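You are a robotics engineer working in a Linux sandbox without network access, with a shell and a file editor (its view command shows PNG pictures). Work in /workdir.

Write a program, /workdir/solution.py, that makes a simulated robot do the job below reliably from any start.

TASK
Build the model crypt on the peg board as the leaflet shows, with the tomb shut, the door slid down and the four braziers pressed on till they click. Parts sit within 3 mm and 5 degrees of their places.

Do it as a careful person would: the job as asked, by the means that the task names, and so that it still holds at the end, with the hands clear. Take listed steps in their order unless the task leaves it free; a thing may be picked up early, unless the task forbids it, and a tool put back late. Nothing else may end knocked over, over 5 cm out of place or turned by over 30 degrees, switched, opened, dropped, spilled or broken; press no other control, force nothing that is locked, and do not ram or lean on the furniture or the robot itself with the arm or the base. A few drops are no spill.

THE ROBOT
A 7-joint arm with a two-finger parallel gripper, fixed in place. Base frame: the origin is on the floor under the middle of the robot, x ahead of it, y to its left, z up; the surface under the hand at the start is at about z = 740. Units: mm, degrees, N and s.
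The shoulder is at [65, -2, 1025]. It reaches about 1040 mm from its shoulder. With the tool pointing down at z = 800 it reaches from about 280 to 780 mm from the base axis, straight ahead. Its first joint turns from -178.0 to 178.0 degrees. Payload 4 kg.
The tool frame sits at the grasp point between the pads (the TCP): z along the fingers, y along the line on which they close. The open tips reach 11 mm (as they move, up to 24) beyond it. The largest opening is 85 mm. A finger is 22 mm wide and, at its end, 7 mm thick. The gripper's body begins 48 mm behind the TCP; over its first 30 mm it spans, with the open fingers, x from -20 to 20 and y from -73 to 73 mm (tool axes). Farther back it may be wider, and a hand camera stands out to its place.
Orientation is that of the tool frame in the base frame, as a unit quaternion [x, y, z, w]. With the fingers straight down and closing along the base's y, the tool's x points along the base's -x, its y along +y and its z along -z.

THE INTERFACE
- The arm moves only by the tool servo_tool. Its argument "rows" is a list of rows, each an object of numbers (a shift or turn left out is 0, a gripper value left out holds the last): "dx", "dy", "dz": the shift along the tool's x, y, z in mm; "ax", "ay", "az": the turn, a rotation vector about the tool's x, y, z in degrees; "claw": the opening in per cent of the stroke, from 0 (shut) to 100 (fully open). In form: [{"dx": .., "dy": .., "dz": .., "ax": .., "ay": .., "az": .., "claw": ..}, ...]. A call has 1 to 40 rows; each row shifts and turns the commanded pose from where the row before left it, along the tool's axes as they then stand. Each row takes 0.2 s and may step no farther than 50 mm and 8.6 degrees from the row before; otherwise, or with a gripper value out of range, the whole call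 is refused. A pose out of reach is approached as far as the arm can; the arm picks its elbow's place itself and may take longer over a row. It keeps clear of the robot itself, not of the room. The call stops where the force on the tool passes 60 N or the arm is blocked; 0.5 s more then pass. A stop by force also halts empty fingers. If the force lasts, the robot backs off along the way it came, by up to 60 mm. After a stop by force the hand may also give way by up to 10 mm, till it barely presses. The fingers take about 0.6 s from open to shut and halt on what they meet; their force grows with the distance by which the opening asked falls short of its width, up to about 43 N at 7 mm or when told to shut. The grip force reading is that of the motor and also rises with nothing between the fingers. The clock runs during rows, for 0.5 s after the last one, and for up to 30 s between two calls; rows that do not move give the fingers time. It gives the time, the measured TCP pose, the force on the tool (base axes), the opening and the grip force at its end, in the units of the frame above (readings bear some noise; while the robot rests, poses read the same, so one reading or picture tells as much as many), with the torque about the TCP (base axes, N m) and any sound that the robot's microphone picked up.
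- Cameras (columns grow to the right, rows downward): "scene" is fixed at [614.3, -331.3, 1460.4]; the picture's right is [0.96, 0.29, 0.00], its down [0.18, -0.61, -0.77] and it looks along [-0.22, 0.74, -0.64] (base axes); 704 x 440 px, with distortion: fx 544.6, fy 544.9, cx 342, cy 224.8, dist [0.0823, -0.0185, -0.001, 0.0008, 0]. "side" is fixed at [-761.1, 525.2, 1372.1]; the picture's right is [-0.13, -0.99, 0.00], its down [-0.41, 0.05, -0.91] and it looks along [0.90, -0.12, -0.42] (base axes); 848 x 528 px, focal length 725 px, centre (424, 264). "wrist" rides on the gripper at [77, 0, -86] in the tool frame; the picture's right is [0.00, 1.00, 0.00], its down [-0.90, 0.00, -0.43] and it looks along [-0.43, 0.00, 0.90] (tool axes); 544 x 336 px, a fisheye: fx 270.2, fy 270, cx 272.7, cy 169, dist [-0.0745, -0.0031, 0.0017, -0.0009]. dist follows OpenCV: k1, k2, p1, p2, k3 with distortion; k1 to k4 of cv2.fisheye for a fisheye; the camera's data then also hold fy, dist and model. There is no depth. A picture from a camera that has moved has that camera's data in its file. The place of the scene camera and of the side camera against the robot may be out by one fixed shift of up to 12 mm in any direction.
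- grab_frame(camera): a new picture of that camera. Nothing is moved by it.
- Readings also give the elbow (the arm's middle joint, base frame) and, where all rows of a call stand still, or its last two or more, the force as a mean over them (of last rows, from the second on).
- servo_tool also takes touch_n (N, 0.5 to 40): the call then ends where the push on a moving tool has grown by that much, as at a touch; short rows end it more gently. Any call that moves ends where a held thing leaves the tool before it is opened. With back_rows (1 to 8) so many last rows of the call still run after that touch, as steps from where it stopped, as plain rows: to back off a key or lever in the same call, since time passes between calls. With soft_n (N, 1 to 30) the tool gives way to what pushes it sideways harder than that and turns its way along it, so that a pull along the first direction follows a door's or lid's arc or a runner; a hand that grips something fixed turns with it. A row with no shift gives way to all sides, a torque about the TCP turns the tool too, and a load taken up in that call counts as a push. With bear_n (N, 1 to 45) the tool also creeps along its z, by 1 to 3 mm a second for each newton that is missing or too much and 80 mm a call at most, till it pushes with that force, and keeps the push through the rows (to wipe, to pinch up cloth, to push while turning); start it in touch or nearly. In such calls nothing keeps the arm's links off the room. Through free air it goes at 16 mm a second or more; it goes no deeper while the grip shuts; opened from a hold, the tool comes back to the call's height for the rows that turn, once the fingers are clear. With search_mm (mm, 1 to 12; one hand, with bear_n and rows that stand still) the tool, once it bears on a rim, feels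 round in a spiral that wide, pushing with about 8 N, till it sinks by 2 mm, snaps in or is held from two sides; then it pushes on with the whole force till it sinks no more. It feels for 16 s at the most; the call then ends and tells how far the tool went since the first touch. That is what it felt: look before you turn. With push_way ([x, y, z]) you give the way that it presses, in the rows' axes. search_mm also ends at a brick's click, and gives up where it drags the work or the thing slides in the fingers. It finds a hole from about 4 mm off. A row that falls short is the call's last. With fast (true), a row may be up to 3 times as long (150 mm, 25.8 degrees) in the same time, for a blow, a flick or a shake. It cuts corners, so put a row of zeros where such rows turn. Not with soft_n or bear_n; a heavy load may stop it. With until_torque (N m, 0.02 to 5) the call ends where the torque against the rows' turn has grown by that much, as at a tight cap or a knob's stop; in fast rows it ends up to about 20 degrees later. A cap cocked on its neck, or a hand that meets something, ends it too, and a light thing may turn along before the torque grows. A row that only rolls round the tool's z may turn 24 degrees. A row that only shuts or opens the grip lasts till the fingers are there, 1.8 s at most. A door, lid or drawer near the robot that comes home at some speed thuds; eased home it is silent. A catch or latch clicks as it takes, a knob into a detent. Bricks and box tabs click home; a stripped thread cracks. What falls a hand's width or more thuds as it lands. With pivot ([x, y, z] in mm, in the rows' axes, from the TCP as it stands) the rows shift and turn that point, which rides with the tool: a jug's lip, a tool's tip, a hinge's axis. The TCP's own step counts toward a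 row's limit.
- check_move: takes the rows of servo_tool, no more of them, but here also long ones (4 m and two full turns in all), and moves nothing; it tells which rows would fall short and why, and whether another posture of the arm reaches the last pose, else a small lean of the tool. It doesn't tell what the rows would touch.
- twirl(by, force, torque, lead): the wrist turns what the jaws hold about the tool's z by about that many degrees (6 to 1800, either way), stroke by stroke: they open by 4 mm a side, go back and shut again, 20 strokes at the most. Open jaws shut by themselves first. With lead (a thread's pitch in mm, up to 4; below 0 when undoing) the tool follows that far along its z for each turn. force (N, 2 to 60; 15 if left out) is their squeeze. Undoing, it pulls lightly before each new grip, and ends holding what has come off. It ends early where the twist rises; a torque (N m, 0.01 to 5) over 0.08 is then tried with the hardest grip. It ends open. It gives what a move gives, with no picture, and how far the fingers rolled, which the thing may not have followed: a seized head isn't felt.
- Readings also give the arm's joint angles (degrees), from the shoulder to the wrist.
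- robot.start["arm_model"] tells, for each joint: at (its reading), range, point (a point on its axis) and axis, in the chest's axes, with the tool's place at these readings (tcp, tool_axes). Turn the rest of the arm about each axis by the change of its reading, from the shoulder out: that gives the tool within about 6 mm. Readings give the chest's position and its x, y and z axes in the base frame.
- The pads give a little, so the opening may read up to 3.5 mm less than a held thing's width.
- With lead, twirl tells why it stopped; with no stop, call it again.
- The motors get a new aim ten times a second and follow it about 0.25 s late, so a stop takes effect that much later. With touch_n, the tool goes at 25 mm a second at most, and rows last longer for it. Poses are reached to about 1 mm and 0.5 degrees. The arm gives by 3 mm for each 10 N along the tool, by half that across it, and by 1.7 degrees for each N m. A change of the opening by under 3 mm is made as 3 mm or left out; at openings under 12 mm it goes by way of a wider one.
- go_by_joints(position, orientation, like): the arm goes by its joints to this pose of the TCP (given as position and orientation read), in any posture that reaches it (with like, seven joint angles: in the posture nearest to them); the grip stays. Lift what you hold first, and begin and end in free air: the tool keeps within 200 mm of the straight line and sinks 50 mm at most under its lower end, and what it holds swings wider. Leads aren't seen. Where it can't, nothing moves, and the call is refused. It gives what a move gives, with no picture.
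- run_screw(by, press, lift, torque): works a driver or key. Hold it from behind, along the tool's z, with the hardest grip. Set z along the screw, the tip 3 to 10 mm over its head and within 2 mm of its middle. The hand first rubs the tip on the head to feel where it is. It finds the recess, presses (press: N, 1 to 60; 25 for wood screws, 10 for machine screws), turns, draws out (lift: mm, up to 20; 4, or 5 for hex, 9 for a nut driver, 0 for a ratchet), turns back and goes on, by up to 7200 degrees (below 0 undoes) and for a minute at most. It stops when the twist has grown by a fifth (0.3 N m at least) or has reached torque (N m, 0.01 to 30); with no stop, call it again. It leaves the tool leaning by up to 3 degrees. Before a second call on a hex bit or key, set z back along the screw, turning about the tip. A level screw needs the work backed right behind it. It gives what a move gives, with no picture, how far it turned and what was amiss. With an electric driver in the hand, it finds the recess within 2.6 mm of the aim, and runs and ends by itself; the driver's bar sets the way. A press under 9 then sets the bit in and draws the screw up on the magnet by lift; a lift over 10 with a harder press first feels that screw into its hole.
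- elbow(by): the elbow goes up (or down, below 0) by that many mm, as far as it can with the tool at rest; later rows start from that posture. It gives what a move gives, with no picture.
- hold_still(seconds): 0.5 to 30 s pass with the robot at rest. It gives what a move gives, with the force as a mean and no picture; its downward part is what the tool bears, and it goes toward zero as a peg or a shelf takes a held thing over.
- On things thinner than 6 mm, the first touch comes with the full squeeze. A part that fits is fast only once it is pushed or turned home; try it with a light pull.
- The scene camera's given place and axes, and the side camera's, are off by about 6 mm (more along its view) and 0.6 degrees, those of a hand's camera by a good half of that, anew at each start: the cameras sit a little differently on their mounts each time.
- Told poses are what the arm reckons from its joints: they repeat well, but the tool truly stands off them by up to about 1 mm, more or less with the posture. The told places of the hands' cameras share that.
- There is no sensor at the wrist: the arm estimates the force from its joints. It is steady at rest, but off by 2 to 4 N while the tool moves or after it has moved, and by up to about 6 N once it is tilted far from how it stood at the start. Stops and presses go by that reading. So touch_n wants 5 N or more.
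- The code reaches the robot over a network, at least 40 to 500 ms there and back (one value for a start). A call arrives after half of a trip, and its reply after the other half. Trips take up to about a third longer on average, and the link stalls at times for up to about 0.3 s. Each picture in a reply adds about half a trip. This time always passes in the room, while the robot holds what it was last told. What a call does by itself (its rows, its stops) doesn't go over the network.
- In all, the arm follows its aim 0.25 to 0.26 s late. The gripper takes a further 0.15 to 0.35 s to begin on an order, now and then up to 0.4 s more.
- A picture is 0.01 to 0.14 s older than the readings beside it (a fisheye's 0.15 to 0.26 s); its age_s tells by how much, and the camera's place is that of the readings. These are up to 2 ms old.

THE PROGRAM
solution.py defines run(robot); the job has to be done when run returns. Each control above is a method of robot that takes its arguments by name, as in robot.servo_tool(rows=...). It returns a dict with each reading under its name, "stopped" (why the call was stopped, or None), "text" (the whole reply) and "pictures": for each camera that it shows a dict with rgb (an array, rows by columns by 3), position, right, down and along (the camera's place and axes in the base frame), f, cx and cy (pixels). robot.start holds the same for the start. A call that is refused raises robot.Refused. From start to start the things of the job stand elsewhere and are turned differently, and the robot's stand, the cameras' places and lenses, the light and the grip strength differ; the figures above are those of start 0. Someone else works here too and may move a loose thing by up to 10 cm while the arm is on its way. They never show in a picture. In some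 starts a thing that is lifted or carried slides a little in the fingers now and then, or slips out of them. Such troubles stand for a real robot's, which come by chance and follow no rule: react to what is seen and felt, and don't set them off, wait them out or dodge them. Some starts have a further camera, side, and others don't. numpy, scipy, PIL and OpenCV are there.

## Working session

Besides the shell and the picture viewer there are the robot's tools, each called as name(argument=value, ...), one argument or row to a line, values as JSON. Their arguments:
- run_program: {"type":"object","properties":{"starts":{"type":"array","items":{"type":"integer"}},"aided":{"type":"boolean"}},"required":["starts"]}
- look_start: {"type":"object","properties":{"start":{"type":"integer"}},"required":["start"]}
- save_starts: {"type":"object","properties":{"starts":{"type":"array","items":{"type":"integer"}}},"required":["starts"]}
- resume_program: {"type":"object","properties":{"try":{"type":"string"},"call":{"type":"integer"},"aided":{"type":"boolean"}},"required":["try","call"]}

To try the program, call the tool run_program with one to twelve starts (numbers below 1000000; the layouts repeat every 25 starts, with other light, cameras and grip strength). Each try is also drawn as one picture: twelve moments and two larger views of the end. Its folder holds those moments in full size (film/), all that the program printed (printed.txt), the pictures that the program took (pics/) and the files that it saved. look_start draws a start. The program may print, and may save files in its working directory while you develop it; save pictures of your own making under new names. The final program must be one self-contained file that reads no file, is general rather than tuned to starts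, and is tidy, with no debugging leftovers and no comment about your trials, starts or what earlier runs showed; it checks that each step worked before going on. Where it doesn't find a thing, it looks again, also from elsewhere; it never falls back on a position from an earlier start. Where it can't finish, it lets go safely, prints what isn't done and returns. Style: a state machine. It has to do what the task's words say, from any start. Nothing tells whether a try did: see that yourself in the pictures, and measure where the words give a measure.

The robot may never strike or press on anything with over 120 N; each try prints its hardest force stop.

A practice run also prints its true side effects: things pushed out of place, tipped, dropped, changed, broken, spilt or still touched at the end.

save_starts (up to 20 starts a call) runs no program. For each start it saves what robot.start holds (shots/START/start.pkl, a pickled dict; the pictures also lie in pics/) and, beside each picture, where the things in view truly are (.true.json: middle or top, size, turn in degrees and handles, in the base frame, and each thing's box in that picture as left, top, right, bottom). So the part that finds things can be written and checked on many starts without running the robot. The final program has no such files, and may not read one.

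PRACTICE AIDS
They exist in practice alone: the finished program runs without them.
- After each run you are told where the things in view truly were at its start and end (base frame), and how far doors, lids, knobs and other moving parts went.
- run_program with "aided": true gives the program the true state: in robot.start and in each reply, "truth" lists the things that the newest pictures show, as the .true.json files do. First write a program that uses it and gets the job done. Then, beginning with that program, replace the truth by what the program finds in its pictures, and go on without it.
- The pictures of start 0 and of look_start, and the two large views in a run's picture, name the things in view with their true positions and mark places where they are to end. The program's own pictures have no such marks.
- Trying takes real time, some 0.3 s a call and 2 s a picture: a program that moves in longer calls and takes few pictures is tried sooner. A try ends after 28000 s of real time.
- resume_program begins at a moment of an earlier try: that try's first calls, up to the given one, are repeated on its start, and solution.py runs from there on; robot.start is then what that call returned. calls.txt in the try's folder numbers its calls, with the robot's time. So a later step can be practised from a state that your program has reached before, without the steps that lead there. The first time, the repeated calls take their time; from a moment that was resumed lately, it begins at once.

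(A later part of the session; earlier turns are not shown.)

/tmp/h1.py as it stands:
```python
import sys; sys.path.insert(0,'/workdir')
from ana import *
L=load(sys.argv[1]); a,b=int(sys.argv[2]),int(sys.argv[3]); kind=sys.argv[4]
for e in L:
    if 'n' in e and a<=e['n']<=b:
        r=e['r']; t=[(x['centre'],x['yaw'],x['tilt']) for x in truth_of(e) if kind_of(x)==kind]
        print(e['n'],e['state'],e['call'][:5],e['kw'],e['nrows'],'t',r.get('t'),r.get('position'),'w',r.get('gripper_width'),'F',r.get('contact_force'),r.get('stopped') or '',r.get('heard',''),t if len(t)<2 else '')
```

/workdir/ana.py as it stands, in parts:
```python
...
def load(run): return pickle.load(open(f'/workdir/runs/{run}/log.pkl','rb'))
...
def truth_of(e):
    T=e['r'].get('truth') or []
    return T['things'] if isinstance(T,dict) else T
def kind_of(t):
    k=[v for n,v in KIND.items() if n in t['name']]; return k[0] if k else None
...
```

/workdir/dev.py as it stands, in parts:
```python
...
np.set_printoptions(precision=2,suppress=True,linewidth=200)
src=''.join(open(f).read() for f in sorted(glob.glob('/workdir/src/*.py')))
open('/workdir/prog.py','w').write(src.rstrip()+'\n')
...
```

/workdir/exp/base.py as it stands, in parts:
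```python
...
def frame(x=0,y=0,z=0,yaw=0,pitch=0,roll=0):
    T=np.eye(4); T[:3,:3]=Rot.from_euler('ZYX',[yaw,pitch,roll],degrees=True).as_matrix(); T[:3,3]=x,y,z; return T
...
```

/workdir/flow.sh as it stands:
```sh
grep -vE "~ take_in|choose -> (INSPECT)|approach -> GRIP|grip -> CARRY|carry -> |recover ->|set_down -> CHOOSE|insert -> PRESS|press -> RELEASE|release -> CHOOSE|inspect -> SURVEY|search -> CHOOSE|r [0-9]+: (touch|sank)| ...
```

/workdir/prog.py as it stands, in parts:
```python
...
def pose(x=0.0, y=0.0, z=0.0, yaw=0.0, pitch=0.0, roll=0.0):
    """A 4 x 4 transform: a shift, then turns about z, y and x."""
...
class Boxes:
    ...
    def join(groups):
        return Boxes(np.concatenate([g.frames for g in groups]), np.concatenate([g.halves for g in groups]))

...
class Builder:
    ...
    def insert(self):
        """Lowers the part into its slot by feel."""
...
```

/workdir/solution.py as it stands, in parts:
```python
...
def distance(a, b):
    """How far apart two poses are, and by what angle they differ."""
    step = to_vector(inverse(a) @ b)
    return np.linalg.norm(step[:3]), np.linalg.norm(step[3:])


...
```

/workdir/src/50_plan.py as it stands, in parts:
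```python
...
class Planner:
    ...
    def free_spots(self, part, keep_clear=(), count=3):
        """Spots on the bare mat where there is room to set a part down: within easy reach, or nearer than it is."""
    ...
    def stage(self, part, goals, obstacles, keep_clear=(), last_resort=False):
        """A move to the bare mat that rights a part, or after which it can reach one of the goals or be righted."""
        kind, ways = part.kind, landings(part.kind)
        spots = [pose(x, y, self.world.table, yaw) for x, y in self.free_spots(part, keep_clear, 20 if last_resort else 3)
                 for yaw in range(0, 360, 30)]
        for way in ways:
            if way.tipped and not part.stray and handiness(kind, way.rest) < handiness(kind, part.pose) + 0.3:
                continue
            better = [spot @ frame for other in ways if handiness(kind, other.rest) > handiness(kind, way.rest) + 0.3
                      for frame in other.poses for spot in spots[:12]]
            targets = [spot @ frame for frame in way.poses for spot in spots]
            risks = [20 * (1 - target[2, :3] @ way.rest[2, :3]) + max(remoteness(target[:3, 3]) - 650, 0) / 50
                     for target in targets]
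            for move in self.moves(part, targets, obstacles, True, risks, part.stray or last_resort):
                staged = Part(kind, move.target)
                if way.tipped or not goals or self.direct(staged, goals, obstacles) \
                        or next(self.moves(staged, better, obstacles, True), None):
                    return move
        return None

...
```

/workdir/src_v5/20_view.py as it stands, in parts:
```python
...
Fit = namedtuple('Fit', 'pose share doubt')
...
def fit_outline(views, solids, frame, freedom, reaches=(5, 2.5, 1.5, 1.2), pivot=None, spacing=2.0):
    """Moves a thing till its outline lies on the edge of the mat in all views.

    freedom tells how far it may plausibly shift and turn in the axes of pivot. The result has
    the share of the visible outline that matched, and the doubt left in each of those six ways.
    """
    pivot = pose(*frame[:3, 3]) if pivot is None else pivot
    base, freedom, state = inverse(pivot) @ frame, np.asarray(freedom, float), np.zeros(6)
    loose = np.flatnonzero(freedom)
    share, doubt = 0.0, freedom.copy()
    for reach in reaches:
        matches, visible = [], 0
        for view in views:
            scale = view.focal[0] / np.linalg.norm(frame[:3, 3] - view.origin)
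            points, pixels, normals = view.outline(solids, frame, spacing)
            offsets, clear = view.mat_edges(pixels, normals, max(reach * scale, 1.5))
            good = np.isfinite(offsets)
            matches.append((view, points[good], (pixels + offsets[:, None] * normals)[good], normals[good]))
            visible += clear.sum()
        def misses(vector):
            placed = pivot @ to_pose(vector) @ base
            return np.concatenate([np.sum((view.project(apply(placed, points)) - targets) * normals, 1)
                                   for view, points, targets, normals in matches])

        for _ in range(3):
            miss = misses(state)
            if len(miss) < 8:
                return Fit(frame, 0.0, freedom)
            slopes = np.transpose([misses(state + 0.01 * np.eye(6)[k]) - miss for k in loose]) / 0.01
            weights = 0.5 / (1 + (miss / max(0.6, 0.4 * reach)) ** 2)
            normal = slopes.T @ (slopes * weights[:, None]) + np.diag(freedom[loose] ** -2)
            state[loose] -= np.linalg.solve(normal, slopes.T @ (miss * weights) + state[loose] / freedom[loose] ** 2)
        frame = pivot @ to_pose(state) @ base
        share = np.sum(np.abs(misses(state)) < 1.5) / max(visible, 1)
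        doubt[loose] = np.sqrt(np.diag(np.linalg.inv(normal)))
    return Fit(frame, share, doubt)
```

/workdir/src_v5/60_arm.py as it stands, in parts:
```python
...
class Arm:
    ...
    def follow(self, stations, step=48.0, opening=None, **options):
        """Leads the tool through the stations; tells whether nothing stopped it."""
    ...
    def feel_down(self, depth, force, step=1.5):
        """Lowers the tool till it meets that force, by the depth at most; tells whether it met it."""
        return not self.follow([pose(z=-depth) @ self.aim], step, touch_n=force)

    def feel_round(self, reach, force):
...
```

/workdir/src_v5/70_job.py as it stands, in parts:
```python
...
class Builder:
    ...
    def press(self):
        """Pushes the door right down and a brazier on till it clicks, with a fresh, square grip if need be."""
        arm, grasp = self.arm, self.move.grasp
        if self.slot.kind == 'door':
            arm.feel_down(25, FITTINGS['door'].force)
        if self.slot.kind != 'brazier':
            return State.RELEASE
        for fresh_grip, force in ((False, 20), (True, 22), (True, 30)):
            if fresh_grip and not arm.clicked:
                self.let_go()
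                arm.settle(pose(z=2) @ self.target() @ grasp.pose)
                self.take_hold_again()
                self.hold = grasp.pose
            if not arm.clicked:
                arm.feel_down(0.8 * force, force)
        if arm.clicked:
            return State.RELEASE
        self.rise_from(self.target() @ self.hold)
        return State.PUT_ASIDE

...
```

```bash
cd /workdir; (timeout 500 python /tmp/g2.py 0 > /tmp/g0.txt 2>&1 & timeout 500 python /tmp/g2.py 1 > /tmp/g1.txt 2>&1; wait); cat /tmp/g0.txt /tmp/g1.txt | grep -c .; cat /tmp/g0.txt /tmp/g1.txt | grep -E "WRONG|door[: ']" | sed -E "s/'brazier:0\.[0-9]+',? ?//g" | cut -c1-200; for s in 52 53 63 60; do echo == $s; bash flow.sh 024_start$s | grep -v "inspect ->\|^ f \|find_board\|finish\|FINISH"; done
```

```text
29
1_1045 t16 {'door': 1} [] ['door B[ 27. -41.  13.] tilt75']
3_563 t10 {'door': 1} [] ['door B[-591. -162.    9.] tilt77']
3_765 t15 {'corner': 1, 'door': 1} [] ['corner B[-64. -51.  41.] tilt10', 'door B[ -9. -71.  74.] tilt76']
3_916 t10 {'door': 1} [] ['door B[ -7. -71.  67.] tilt131']
1_811 t17 {'doorway': 1, 'door': 1} [] ['doorway B[  0. -51.  26.] tilt0', 'door B[ 21. -40.  29.] tilt77']
3_669 t9 {} ['door:0.47 fallen78'] []
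3_870 t11 {'door': 1} [] ['door B[ -8. -70.  67.] tilt129']
3_1040 t10 {} ['door:0.28 fallen78'] []
== 52
41 grip RAISED Blocked ['grip:1928'] 
70 survey -> CHOOSE loose 16 
!!! FALL tomb [-99 -32 104]
134 survey -> CHOOSE loose 15 
146 1 tomb STAGE cost 9.8 w 42 tilt 7 at [383 535 752]
 155 {'touch_n'} F [-0 -1 2] w 0.0 r 18: the held thing left the tool 
155 set_down RAISED Dropped ['set_down:2042', 'come_down:1760', 'follow:1609', 'take:1592'] 
184 survey -> CHOOSE loose 15 
 ~ follow 0.35 -> 0.82 [ 0.2 0.2 4.9 -0 -0.3 -0 ]
259 5 wall STAGE cost 0.9 w 11 tilt 8 at [753 306 756]
 ~ follow 0.22 -> 0.84 [0.3 0.3 4.5 0 0.2 0 ]
 ~ follow 0.52 -> 0.74 [-0.2 0.2 0.8 -0 1.8 -0 ]
 352 {'search_mm', 'bear_n'} [ 2 0.8 0.6 -0.9 1.3 -1 ] F [1 0 6] w 10.8 
!!! FALL door [-139 -101 90]
411 survey -> CHOOSE loose 5 
423 11 door STAGE cost 4.0 w 49 tilt 0 at [228 539 744]
 ~ follow -0.52 -> 0.26 [ 4 0 6.7 -0 2.4 0 ]
453 release -> RETAKE 
456 retake -> PRESS 
 ~ seen_closely brazier -> brazier moved [3.1 0 ]
== 53
38 0 floor STAGE cost 5.7 w 50.8 tilt 22 at [810 365 749]
!!! FALL tomb [ -70 -173 87]
108 survey -> CHOOSE loose 15 
133 grip -> SURVEY 
160 survey -> CHOOSE loose 15 
227 5 wall STAGE cost 8.6 w 11 tilt 45 at [932 349 756]
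322 10 corner STAGE cost 4.7 w 11 tilt 30 at [472 735 772]
!!! FALL door [-242 -73 93]
389 survey -> CHOOSE loose 5 
401 11 door STAGE cost 3.0 w 11 tilt 0 at [466 422 758]
413 11 door STAGE cost 14.1 w 49 tilt 0 at [398 350 758]
425 set_down -> SURVEY 
452 survey -> CHOOSE loose 5 
 ~ follow 0.22 -> 0.50 [-2.6 0.1 4.9 0 2.7 -0 ]
467 release -> RETAKE 
470 retake -> PRESS 
 ~ seen_closely brazier -> brazier moved [4 0.7]
 516 {'search_mm', 'bear_n'} [ 0.1 -2 1.3 0 -0.3 -1.6] F [-3 -2 4] w 18.0 
521 14 brazier STAGE cost 0.0 w 18 tilt 0 at [424 266 749]
552 15 brazier STAGE cost 0.0 w 18 tilt 0 at [686 71 749]
 ~ seen_closely brazier -> brazier moved [3.3 2.7]
581 press RAISED Blocked ['press:1991', 'settle:1624', 'travel:1617'] 
610 survey -> SEARCH loose 0 missing {'brazier': 1}
646 15 brazier STAGE cost 17.0 w 18 tilt 52 at [724 404 837]
658 set_down -> SURVEY 
685 survey -> CHOOSE loose 1 
== 63
!!! FALL tomb [ -60 -183 87]
92 survey -> CHOOSE loose 15 
 ~ follow 0.43 -> 0.80 [ 0.3 -0 3 -0 0.2 0 ]
 ~ follow 0.31 -> 0.82 [-4.7 -0.1 7.4 0 2 0 ]
 177 {'search_mm', 'bear_n'} [ 0.6 -0.3 -2.7 -0 0.6 -0.1] F [-1 -1 7] w 10.8 
 222 [251.9 -88.9 55.7 -0.1 -0.1 -32.7] F [ 0 -1 -1] w 0.0 r 6: the held thing left the tool 
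222 grip RAISED Dropped ['grip:1947', 'rise_from:1755', 'travel:1616', 'follow:1609', 'take:1592'] 
251 survey -> CHOOSE loose 8 
!!! FALL door [ 14 -100 108]
348 survey -> SEARCH loose 4 missing {'door': 1}
402 11 door STAGE cost 5.3 w 30 tilt 24 at [449 345 758]
413 set_down -> SURVEY 
440 survey -> CHOOSE loose 5 
452 11 door STAGE cost 3.0 w 49 tilt 0 at [553 58 744]
477 release -> RETAKE 
480 retake -> PRESS 
497 12 brazier STAGE cost 0.0 w 18 tilt 0 at [298 351 749]
 ~ seen_closely brazier -> brazier moved [5.1 1.8]
513 approach -> CHOOSE 
530 13 brazier STAGE cost 0.3 w 18 tilt 0 at [452 129 749]
561 14 brazier STAGE cost 0.3 w 18 tilt 0 at [336 235 749]
589 15 brazier STAGE cost 0.9 w 18 tilt 0 at [641 356 749]
== 60
!!! FALL tomb [-357 67 85]
91 survey -> CHOOSE loose 15 
!!! FALL door [-40 -69 109]
301 survey -> SEARCH loose 4 missing {'door': 1}
355 11 door STAGE cost 17.3 w 30 tilt 30 at [326 386 764]
367 set_down -> SURVEY 
394 survey -> CHOOSE loose 5 
406 11 door STAGE cost 3.0 w 49 tilt 0 at [586 138 744]
432 release -> RETAKE 
435 retake -> PRESS 
485 14 brazier STAGE cost 0.0 w 18 tilt 0 at [591 280 749]
518 15 brazier STAGE cost 0.8 w 18 tilt 0 at [166 461 749]
```

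```bash
cd /workdir; python /tmp/h1.py 024_start52 39 43 floor | cut -c1-330; echo; python /tmp/h1.py 024_start53 122 134 lid | cut -c1-250; echo;  awk '$1>=564 && $1<=584' runs/024_start53/log.txt | cut -c1-170; python - <<'E'
import sys; sys.path.insert(0,'/workdir')
from ana import *
L=load('024_start53')
for e in L:
    if 'n' in e and 566<=e['n']<=584:
        r=e['r']; t=[(x['centre'],x['yaw'],x['tilt']) for x in truth_of(e) if kind_of(x)=='brazier' and np.linalg.norm(np.subtract(x['centre'][:2],(723,404)))<30]
        print(e['n'],e['state'],e['call'][:5],list(e['kw']),e['nrows'],r.get('position'),'w',r.get('gripper_width'),'F',r.get('contact_force'),(r.get('stopped') or '')[:40],r.get('heard',''),t)
E
```

```text
39 approach servo {} 27 t 98.0 [316.7, 391.1, 864.5] w 85.3 F [1.3, 0.4, 0.1]   [([319.0, 387.0, 749.0], 22.0, 0)]
40 approach grab_ {'camera': 'wrist'} 0 t None None w None F None   [([319.0, 387.0, 749.0], 22.0, 0)]
41 grip servo {'touch_n': 10.0} 26 t 104.7 [316.8, 390.5, 772.6] w 63.4 F [-1.1, -0.9, 0.3] stopped in row 24: the force on the tool changed by as much as was asked; the commanded pose now lies on the row's line, as far along as the tool got  [([293.0, 380.0, 749.0], 22.0, 0)]
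42 recover servo {} 2 t 105.9 [316.9, 390.8, 773.1] w 63.4 F [-1.0, -0.9, 0.3]   [([293.0, 380.0, 749.0], 22.0, 0)]
43 recover servo {} 9 t 108.5 [316.8, 390.8, 833.6] w 63.4 F [0.7, -0.1, -2.2]   [([293.0, 380.0, 749.0], 22.0, 0)]

122 approach grab_ {'camera': 'wrist'} 0 t None None w None F None   [([668.0, 217.0, 746.0], -156.0, 0)]
123 grip servo {'touch_n': 10.0} 26 t 245.9 [457.3, 318.6, 766.5] w 36.4 F [-0.6, -1.8, 0.2]   [([668.0, 217.0, 746.0], -156.0, 0)]
124 grip servo {'touch_n': 10.0} 3 t 247.1 [457.3, 318.6, 766.7] w 36.4 F [-0.6, -1.8, 0.2]   [([668.0, 217.0, 746.0], -156.0, 0)]
125 grip servo {'touch_n': 10.0} 3 t 248.3 [457.8, 319.6, 765.7] w 36.4 F [-1.4, -1.8, -0.3]   [([668.0, 217.0, 746.0], -156.0, 0)]
126 grip servo {'touch_n': 10.0} 3 t 249.5 [458.0, 319.6, 766.7] w 36.4 F [-1.4, -1.1, -0.6]   [([668.0, 217.0, 746.0], -156.0, 0)]
127 grip servo {} 2 t 251.1 [458.0, 319.6, 766.7] w 0.0 F [-1.4, -1.0, -0.6]   [([668.0, 217.0, 746.0], -156.0, 0)]
128 grip servo {} 2 t 252.7 [458.0, 319.6, 766.7] w 36.0 F [-1.4, -1.1, -0.6]   [([668.0, 217.0, 746.0], -156.0, 0)]
129 grip servo {} 2 t 254.3 [458.0, 319.6, 766.7] w 0.0 F [-1.5, -1.0, -0.6]   [([668.0, 217.0, 746.0], -156.0, 0)]
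130 grip servo {} 2 t 255.9 [458.0, 319.6, 766.7] w 36.0 F [-1.4, -1.1, -0.6]   [([668.0, 217.0, 746.0], -156.0, 0)]
131 grip servo {} 2 t 257.5 [458.0, 319.6, 766.7] w 0.0 F [-1.5, -1.0, -0.5]   [([668.0, 217.0, 746.0], -156.0, 0)]
132 grip servo {} 2 t 258.9 [458.0, 319.5, 766.7] w 36.0 F [-1.4, -1.1, -0.6]   [([668.0, 217.0, 746.0], -156.0, 0)]
133 grip servo {} 8 t 261.0 [457.1, 319.8, 866.9] w 36.0 F [0.2, -2.1, 0.5]   [([668.0, 217.0, 746.0], -156.0, 0)]
134 survey servo {} 15 t 264.7 [140.5, 294.4, 1044.1] w 85.2 F [-1.4, 0.5, -1.7]   [([668.0, 217.0, 746.0], -156.0, 0)]

564 t1143 set_down -> CHOOSE (0.0s) j3 -29 
564 t1143 choose -> APPROACH (0.3s) j3 -29 15 brazier direct cost 7.2 w 18 tilt 45 at [426. 322. 749.]
566 t1146 approach -> GRIP (0.1s) j3 -9 
570 t1156 grip -> CARRY (0.1s) j3 -9 
572 t1162 carry -> INSERT (0.1s) j3 12 
      576 {'touch_n'} [ 0.6  1.6  7.7  0.5 -0.3  0.1] F [ 1.  0. -2.] w 18.0 r 9: touch 
      578 {'search_mm', 'bear_n'} [-0.3 -1.3  2.   0.6 -0.9  0.3] F [0. 0. 5.] w 18.0 r 2: sank 
578 t1177 insert -> PRESS (0.1s) j3 18 
      581 {'touch_n'}  F [-2. -0. -1.] w 30.0 r 2: touch 
581 press RAISED Blocked ['press:1991', 'settle:1624', 'travel:1617'] 
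583 t1187 recover -> SURVEY (0.0s) j3 16 
566 approach grab_ ['camera'] 0 None w None F None   []
567 grip servo ['touch_n'] 26 [418.6, 322.1, 768.9] w 30.4 F [-0.5, 1.2, -1.1]   []
568 grip servo [] 2 [418.6, 322.1, 768.9] w 18.0 F [-0.3, 0.9, -1.1]   []
569 grip grab_ ['camera'] 0 None w None F None   []
570 grip servo [] 8 [417.8, 322.1, 868.3] w 18.0 F [-1.7, 0.6, -1.6]   []
571 carry servo [] 26 [704.4, 404.4, 946.8] w 18.0 F [-1.9, 1.6, -4.5]   [([723.0, 406.0, 937.0], 157.0, 1)]
572 carry grab_ ['camera'] 0 None w None F None   [([723.0, 406.0, 936.0], 157.0, 1)]
573 insert servo ['touch_n'] 23 [704.4, 404.6, 856.8] w 18.0 F [0.2, 1.1, -3.6]   [([723.0, 406.0, 847.0], 157.0, 1)]
574 insert servo ['touch_n'] 3 [704.4, 404.5, 856.7] w 18.0 F [0.2, 0.3, -3.3]   [([723.0, 406.0, 846.0], 157.0, 1)]
575 insert servo ['touch_n'] 3 [705.2, 404.0, 856.1] w 18.0 F [-0.4, -0.1, -2.2]   [([724.0, 405.0, 846.0], 157.0, 1)]
576 insert servo ['touch_n'] 15 [705.3, 405.4, 852.7] w 18.0 F [0.7, 0.4, -2.1] stopped in row 9: the force on the tool   [([724.0, 407.0, 843.0], 157.0, 1)]
577 insert grab_ ['camera'] 0 None w None F None   [([724.0, 407.0, 843.0], 157.0, 1)]
578 insert servo ['bear_n', 'search_mm', 'push_way'] 2 [704.3, 402.3, 846.9] w 18.0 F [-0.8, -0.6, 0.4] stopped in row 2: it sank and bears agai  [([723.0, 404.0, 837.0], 157.0, 2)]
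579 press servo ['touch_n'] 13 [706.9, 405.1, 846.0] w 18.0 F [-3.4, -1.8, 14.6]   [([726.0, 407.0, 836.0], 157.0, 2)]
580 press servo [] 2 [706.8, 404.8, 847.4] w 30.0 F [0.1, -1.1, -1.7]   [([723.0, 404.0, 837.0], -179.0, 0)]
581 press servo ['touch_n'] 4 [705.5, 405.0, 842.2] w 30.0 F [-2.4, -0.5, -0.8] stopped in row 2: the force on the tool   [([723.0, 404.0, 837.0], -179.0, 0)]
582 recover servo [] 2 [705.7, 405.0, 842.2] w 30.0 F [-2.1, -0.3, -1.1]   [([723.0, 404.0, 837.0], -179.0, 0)]
583 recover servo [] 9 [706.5, 404.6, 902.3] w 30.0 F [-1.2, -1.3, -1.7]   [([723.0, 404.0, 837.0], -179.0, 0)]
584 survey servo [] 22 [110.4, 292.4, 1043.7] w 85.2 F [0.6, -0.2, -1.6]   [([723.0, 404.0, 837.0], -179.0, 0)]
```

```bash
cd /workdir; python - <<'E'
import sys; sys.path.insert(0,'/workdir')
from ana import *
L=load('024_start53')
for e in L:
    if 'n' in e and 572<=e['n']<=583:
        r=e['r']
        if e['call']=='grab_frame': print('   goal',(pose(z=2)@e['board']@e['seat']@e['grasp'][2])[:3,3],'held seat',(e['board']@e['seat']@e['hold'])[:3,3])
        else: print(e['n'],e['state'],e['kw'],e['nrows'],'aim before',e['aim'][:3,3],'->',r.get('position'),r['t'],'F',r.get('contact_force'),{k:v for k,v in r.items() if k not in('truth','t','position','orientation','contact_force','ft_torque','gripper_width','finger_force','joint angles','elbow','chest position','chest axes','stopped')})
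E
ls runs/024_start53; sed -n '578,582p' runs/024_start53/calls.txt | cut -c1-400
python - <<'E'
import sys,glob; sys.path.insert(0,'/workdir')
from ana import *
for r in sorted(glob.glob('/workdir/runs/02[24]*')):
    L=load(r.split('/')[-1]); prev=None; o=[]
    for e in L:
        if 'n' in e and e['call']=='servo_tool':
            if e['state']=='press' and e['kw'].get('touch_n',0)>=20:
                x=e['r']; o.append(f"{e['kw']['touch_n']}:r{x['stopped'].split()[3][:-1] if x['stopped'] else '-'}/{e['nrows']} F{x['contact_force'][2]:.0f} {'SNAP' if 'snap' in str(x.get('heard')) else ''}")
    print(r.split('/')[-1],' | '.join(o))
E
```

```text
   goal [704.45 403.96 848.33] held seat [704.89 403.99 845.13]
573 insert {'touch_n': 10.0} 23 aim before [704.64 404.19 945.97] -> [704.4, 404.6, 856.8] 1167.4 F [0.2, 1.1, -3.6] {'mean force': [0.15, 0.99, -3.63], "joints allow a turn about the tool's z of": [170.0, -260.0]}
574 insert {'touch_n': 10.0} 3 aim before [704.64 404.29 856.47] -> [704.4, 404.5, 856.7] 1168.6 F [0.2, 0.3, -3.3] {'mean force': [0.22, 0.25, -3.19], "joints allow a turn about the tool's z of": [170.0, -260.0]}
575 insert {'touch_n': 10.0} 3 aim before [704.64 404.24 856.42] -> [705.2, 404.0, 856.1] 1169.8 F [-0.4, -0.1, -2.2] {'mean force': [-0.37, -0.01, -2.26], "joints allow a turn about the tool's z of": [170.0, -260.0]}
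576 insert {'touch_n': 7} 15 aim before [705.04 403.99 856.12] -> [705.3, 405.4, 852.7] 1172.2 F [0.7, 0.4, -2.1] {"joints allow a turn about the tool's z of": [170.0, -260.0], 'stopped in row 9': "the force on the tool changed by as much as was asked; the commanded pose now lies on the row's line, as far along as the tool got"}
   goal [704.45 403.96 848.33] held seat [704.89 403.99 845.13]
578 insert {'bear_n': 12, 'search_mm': 4, 'push_way': [-0.6365084090786479, 0.00914738316505851, 0.771215514984884]} 2 aim before [705.3 405.4 852.7] -> [704.3, 402.3, 846.9] 1176.7 F [-0.8, -0.6, 0.4] {'mean force': [0.13, 0.15, 4.56], "joints allow a turn about the tool's z of": [180.0, -260.0], 'the tool went since the first touch': [-1.1, -2.3, -5.8], 'stopped in row 2': 'it sank and bears again, or is held from two sides; the commanded pose is now the measured one'}
579 press {'touch_n': 20} 13 aim before [704.3 402.3 846.9] -> [706.9, 405.1, 846.0] 1180.0 F [-3.4, -1.8, 14.6] {'mean force': [-3.51, -1.82, 14.54], "joints allow a turn about the tool's z of": [180.0, -260.0]}
580 press {} 2 aim before [705.6  403.7  838.45] -> [706.8, 404.8, 847.4] 1182.3 F [0.1, -1.1, -1.7] {'mean force': [-0.41, -0.99, -1.33], "joints allow a turn about the tool's z of": [180.0, -260.0]}
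581 press {'touch_n': 10.0} 4 aim before [706.2  404.25 842.92] -> [705.5, 405.0, 842.2] 1183.4 F [-2.4, -0.5, -0.8] {"joints allow a turn about the tool's z of": [180.0, -260.0], 'stopped in row 2': "the force on the tool changed by as much as was asked; the commanded pose now lies on the row's line, as far along as the tool got"}
582 recover {} 2 aim before [705.5 405.  842.2] -> [705.7, 405.0, 842.2] 1184.4 F [-2.1, -0.3, -1.1] {'mean force': [-2.2, -0.38, -1.06], "joints allow a turn about the tool's z of": [180.0, -260.0]}
583 recover {} 9 aim before [705.6 405.  842.2] -> [706.5, 404.6, 902.3] 1186.8 F [-1.2, -1.3, -1.7] {'mean force': [-1.2, -1.26, -1.71], "joints allow a turn about the tool's z of": [170.0, -250.0]}
calls.txt
film
film.png
log.pkl
log.txt
pics
printed.txt
solution.py
578 1176.7 s servo_tool
579 1180.0 s servo_tool
580 1182.3 s servo_tool
581 1183.4 s servo_tool
582 1184.4 s servo_tool
022_start26 
022_start27 20:r10/13 F1 SNAP | 20:r-/13 F19 SNAP | 20:r12/13 F1 SNAP
022_start30 20:r12/13 F2 SNAP | 20:r11/13 F2 SNAP | 20:r8/13 F1  | 22:r10/14 F-1 SNAP
022_start36 20:r12/13 F4  | 22:r12/14 F3 SNAP | 20:r11/13 F4  | 22:r12/14 F2 SNAP | 20:r-/13 F15 SNAP | 20:r12/13 F4  | 22:r-/14 F20 SNAP
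022_start45 20:r10/13 F1 SNAP | 20:r12/13 F4 SNAP | 20:r12/13 F2 SNAP | 20:r-/13 F27 SNAP
022_start47 20:r9/13 F1 SNAP | 20:r12/13 F1  | 22:r14/14 F1 SNAP | 20:r11/13 F3 SNAP | 20:r-/13 F19 SNAP
022_start48 20:r11/13 F-0 SNAP | 20:r-/13 F20 SNAP | 20:r9/13 F-1 SNAP | 20:r9/13 F-0 SNAP
022_start49 20:r11/13 F-1 SNAP | 20:r9/13 F-1 SNAP | 20:r10/13 F1 SNAP
024_start52 20:r11/13 F-0 SNAP | 20:r-/13 F17 SNAP | 20:r10/13 F1 SNAP | 20:r11/13 F0  | 22:r12/14 F1 SNAP
024_start53 20:r11/13 F-1 SNAP | 20:r-/13 F20 SNAP | 20:r10/13 F-1 SNAP | 20:r-/13 F15  | 20:r-/13 F12 SNAP
024_start57 
024_start60 20:r9/13 F1 SNAP | 20:r11/13 F3 SNAP | 20:r10/13 F1 SNAP | 20:r11/13 F3 SNAP
024_start63 20:r12/13 F-2 SNAP | 20:r9/13 F-1 SNAP | 20:r9/13 F-2 SNAP
024_start67 20:r9/13 F-0 SNAP | 20:r-/13 F21 SNAP | 20:r11/13 F3 SNAP | 20:r-/13 F22 SNAP
```

```bash
cd /workdir; cat > /tmp/e3.py <<'E'
def sub(path,a,b):
    p='/workdir/src/'+path; s=open(p).read(); assert s.count(a)==1,(path,s.count(a),a); open(p,'w').write(s.replace(a,b))
sub('60_arm.py','''        """Lowers the tool till it meets that force, by the depth at most; tells whether it met it."""
        return not self.follow([pose(z=-depth) @ self.aim], step, touch_n=force)
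''','''        """Lowers the tool till it meets that force, by the depth at most, and eases off there."""
        goal = pose(z=-depth) @ self.aim
        if self.follow([goal], step, touch_n=force) and distance(self.tool, goal)[0] > 2:
            self.aim = goal
            self.follow([self.tool])
''')
sub('70_job.py','arm.feel_down(0.8 * force, force)','arm.feel_down(1.2 * force, force)')
E
python /tmp/e3.py; python build.py final; awk 'length>120{print FILENAME": "FNR": "length}' src/*.py; python - <<'E'
import ast,re
s=open('/workdir/solution.py').read(); t=ast.parse(s)
names=set()
for n in ast.walk(t):
    if isinstance(n,(ast.FunctionDef,ast.ClassDef)): names.add(n.name)
    if isinstance(n,ast.Name) and isinstance(n.ctx,ast.Store): names.add(n.id)
    if isinstance(n,ast.Attribute) and isinstance(n.ctx,ast.Store): names.add(n.attr)
    if isinstance(n,ast.arg): names.add(n.arg)
loads=[n.id for n in ast.walk(t) if isinstance(n,ast.Name) and isinstance(n.ctx,ast.Load)]+[n.attr for n in ast.walk(t) if isinstance(n,ast.Attribute) and isinstance(n.ctx,ast.Load)]
print(sorted(n for n in names if n not in loads))
for f in ast.walk(t):
    if isinstance(f,ast.FunctionDef):
        st={n.id for n in ast.walk(f) if isinstance(n,ast.Name) and isinstance(n.ctx,ast.Store)}|{a.arg for a in f.args.args}
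        ld={n.id for n in ast.walk(f) if isinstance(n,ast.Name) and isinstance(n.ctx,ast.Load)}
        u=st-ld-{'_','self'}
        if u: print(f.name,u)
E
grep -n "doubt\b" src/20_view.py src/3*.py src/4*.py; grep -n "pivot" src/*.py; grep -n "view.rgb\|self.rgb" src/*.py dev.py; wc -l solution.py
```

```text
src/50_plan.py: 201: 122
['_', 'approach', 'carry', 'choose', 'find_board', 'finish', 'inspect', 'press', 'put_aside', 'recover', 'release', 'retake', 'search', 'set_down']
src/20_view.py:141:Fit = namedtuple('Fit', 'pose share doubt')
src/20_view.py:149:    the share of the visible outline that matched, and the doubt left in each of those six ways.
src/20_view.py:154:    share, doubt = 0.0, freedom.copy()
src/20_view.py:180:        doubt[loose] = np.sqrt(np.diag(np.linalg.inv(normal)))
src/20_view.py:181:    return Fit(frame, share, doubt)
src/20_view.py:145:def fit_outline(views, solids, frame, freedom, reaches=(5, 2.5, 1.5, 1.2), pivot=None, spacing=2.0):
src/20_view.py:148:    freedom tells how far it may plausibly shift and turn in the axes of pivot. The result has
src/20_view.py:151:    pivot = pose(*frame[:3, 3]) if pivot is None else pivot
src/20_view.py:152:    base, freedom, state = inverse(pivot) @ frame, np.asarray(freedom, float), np.zeros(6)
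src/20_view.py:166:            placed = pivot @ to_pose(vector) @ base
src/20_view.py:178:        frame = pivot @ to_pose(state) @ base
dev.py:17:    im=cv2.warpAffine(np.uint8(np.clip(view.rgb[...,::-1]*(0.6+0.4*view.open[...,None])*1.15,0,255)),M,(n,n),flags=cv2.INTER_CUBIC)
2092 solution.py
```

```bash
cd /workdir; cat > /tmp/e4.py <<'E'
def sub(path,a,b):
    p='/workdir/src/'+path; s=open(p).read(); assert s.count(a)==1,(path,s.count(a),a); open(p,'w').write(s.replace(a,b))
sub('20_view.py',"'pose share doubt'","'pose share'")
sub('20_view.py',"reaches=(5, 2.5, 1.5, 1.2), pivot=None, spacing=2.0):","reaches, spacing=2.0):")
sub('20_view.py','''    freedom tells how far it may plausibly shift and turn in the axes of pivot. The result has
    the share of the visible outline that matched, and the doubt left in each of those six ways.
    """
    pivot = pose(*frame[:3, 3]) if pivot is None else pivot
''','''    freedom tells how far it may plausibly shift along and turn about each axis, and reaches how far from the
    outline each round looks for the edge. The result has the share of the visible outline that matched.
    """
    pivot = pose(*frame[:3, 3])
''')
sub('20_view.py','''    loose = np.flatnonzero(freedom)
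    share, doubt = 0.0, freedom.copy()
''','''    loose, share = np.flatnonzero(freedom), 0.0
''')
sub('20_view.py',"return Fit(frame, 0.0, freedom)","return Fit(frame, 0.0)")
sub('20_view.py','''        doubt[loose] = np.sqrt(np.diag(np.linalg.inv(normal)))
    return Fit(frame, share, doubt)''','''    return Fit(frame, share)''')
sub('50_plan.py','''        spots = [pose(x, y, self.world.table, yaw) for x, y in self.free_spots(part, keep_clear, 20 if last_resort else 3)
                 for yaw in range(0, 360, 30)]
''','''        places = self.free_spots(part, keep_clear, 20 if last_resort else 3)
        spots = [pose(x, y, self.world.table, yaw) for x, y in places for yaw in range(0, 360, 30)]
''')
E
python /tmp/e4.py; grep -n "fit_outline(" src/*.py | cut -c1-170; python build.py final; awk 'length>120{print FILENAME": "FNR": "length}' src/*.py; python /tmp/g2.py 8_63 3_669; tail -5 solution.py; md5sum solution.py; rm -rf src_v6; cp -r src src_v6
```

```text
src/20_view.py:145:def fit_outline(views, solids, frame, freedom, reaches, spacing=2.0):
src/30_board.py:49:    return to_pose(state[:6]), max(turns, key=lambda f: fit_outline(views, BOARD[:1], f, FLAT / 5, (2,)).share)
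src/40_survey.py:131:        frame = fit_outline(views[:3], guess.solids, guess.pose, FLAT, (5, 3), spacing=3).pose
src/45_world.py:40:        fit = fit_outline(views, self.crypt_solids(), self.board, (3, 3, 2, 0, 0, 1), (7, 4, 2, 1.2), spacing=4)
src/45_world.py:50:            fit = fit_outline(best_views(survey.views, rough[:3, 3], 4), self.crypt_solids(), rough, 2 * FLAT,
8_63 t32 {'floor': 1} ['brazier:0.52', 'corner:0.52', 'brazier:0.52', 'brazier:0.49', 'brazier:0.48'] ['floor B[ -5. -13.  13.] tilt9']
3_669 t12 {} ['brazier:0.47', 'door:0.47 fallen78'] []
        return State.DONE


def run(robot):
    Builder(robot).run()
7b2536bcbb99f8dba118e6145e910720  solution.py
```

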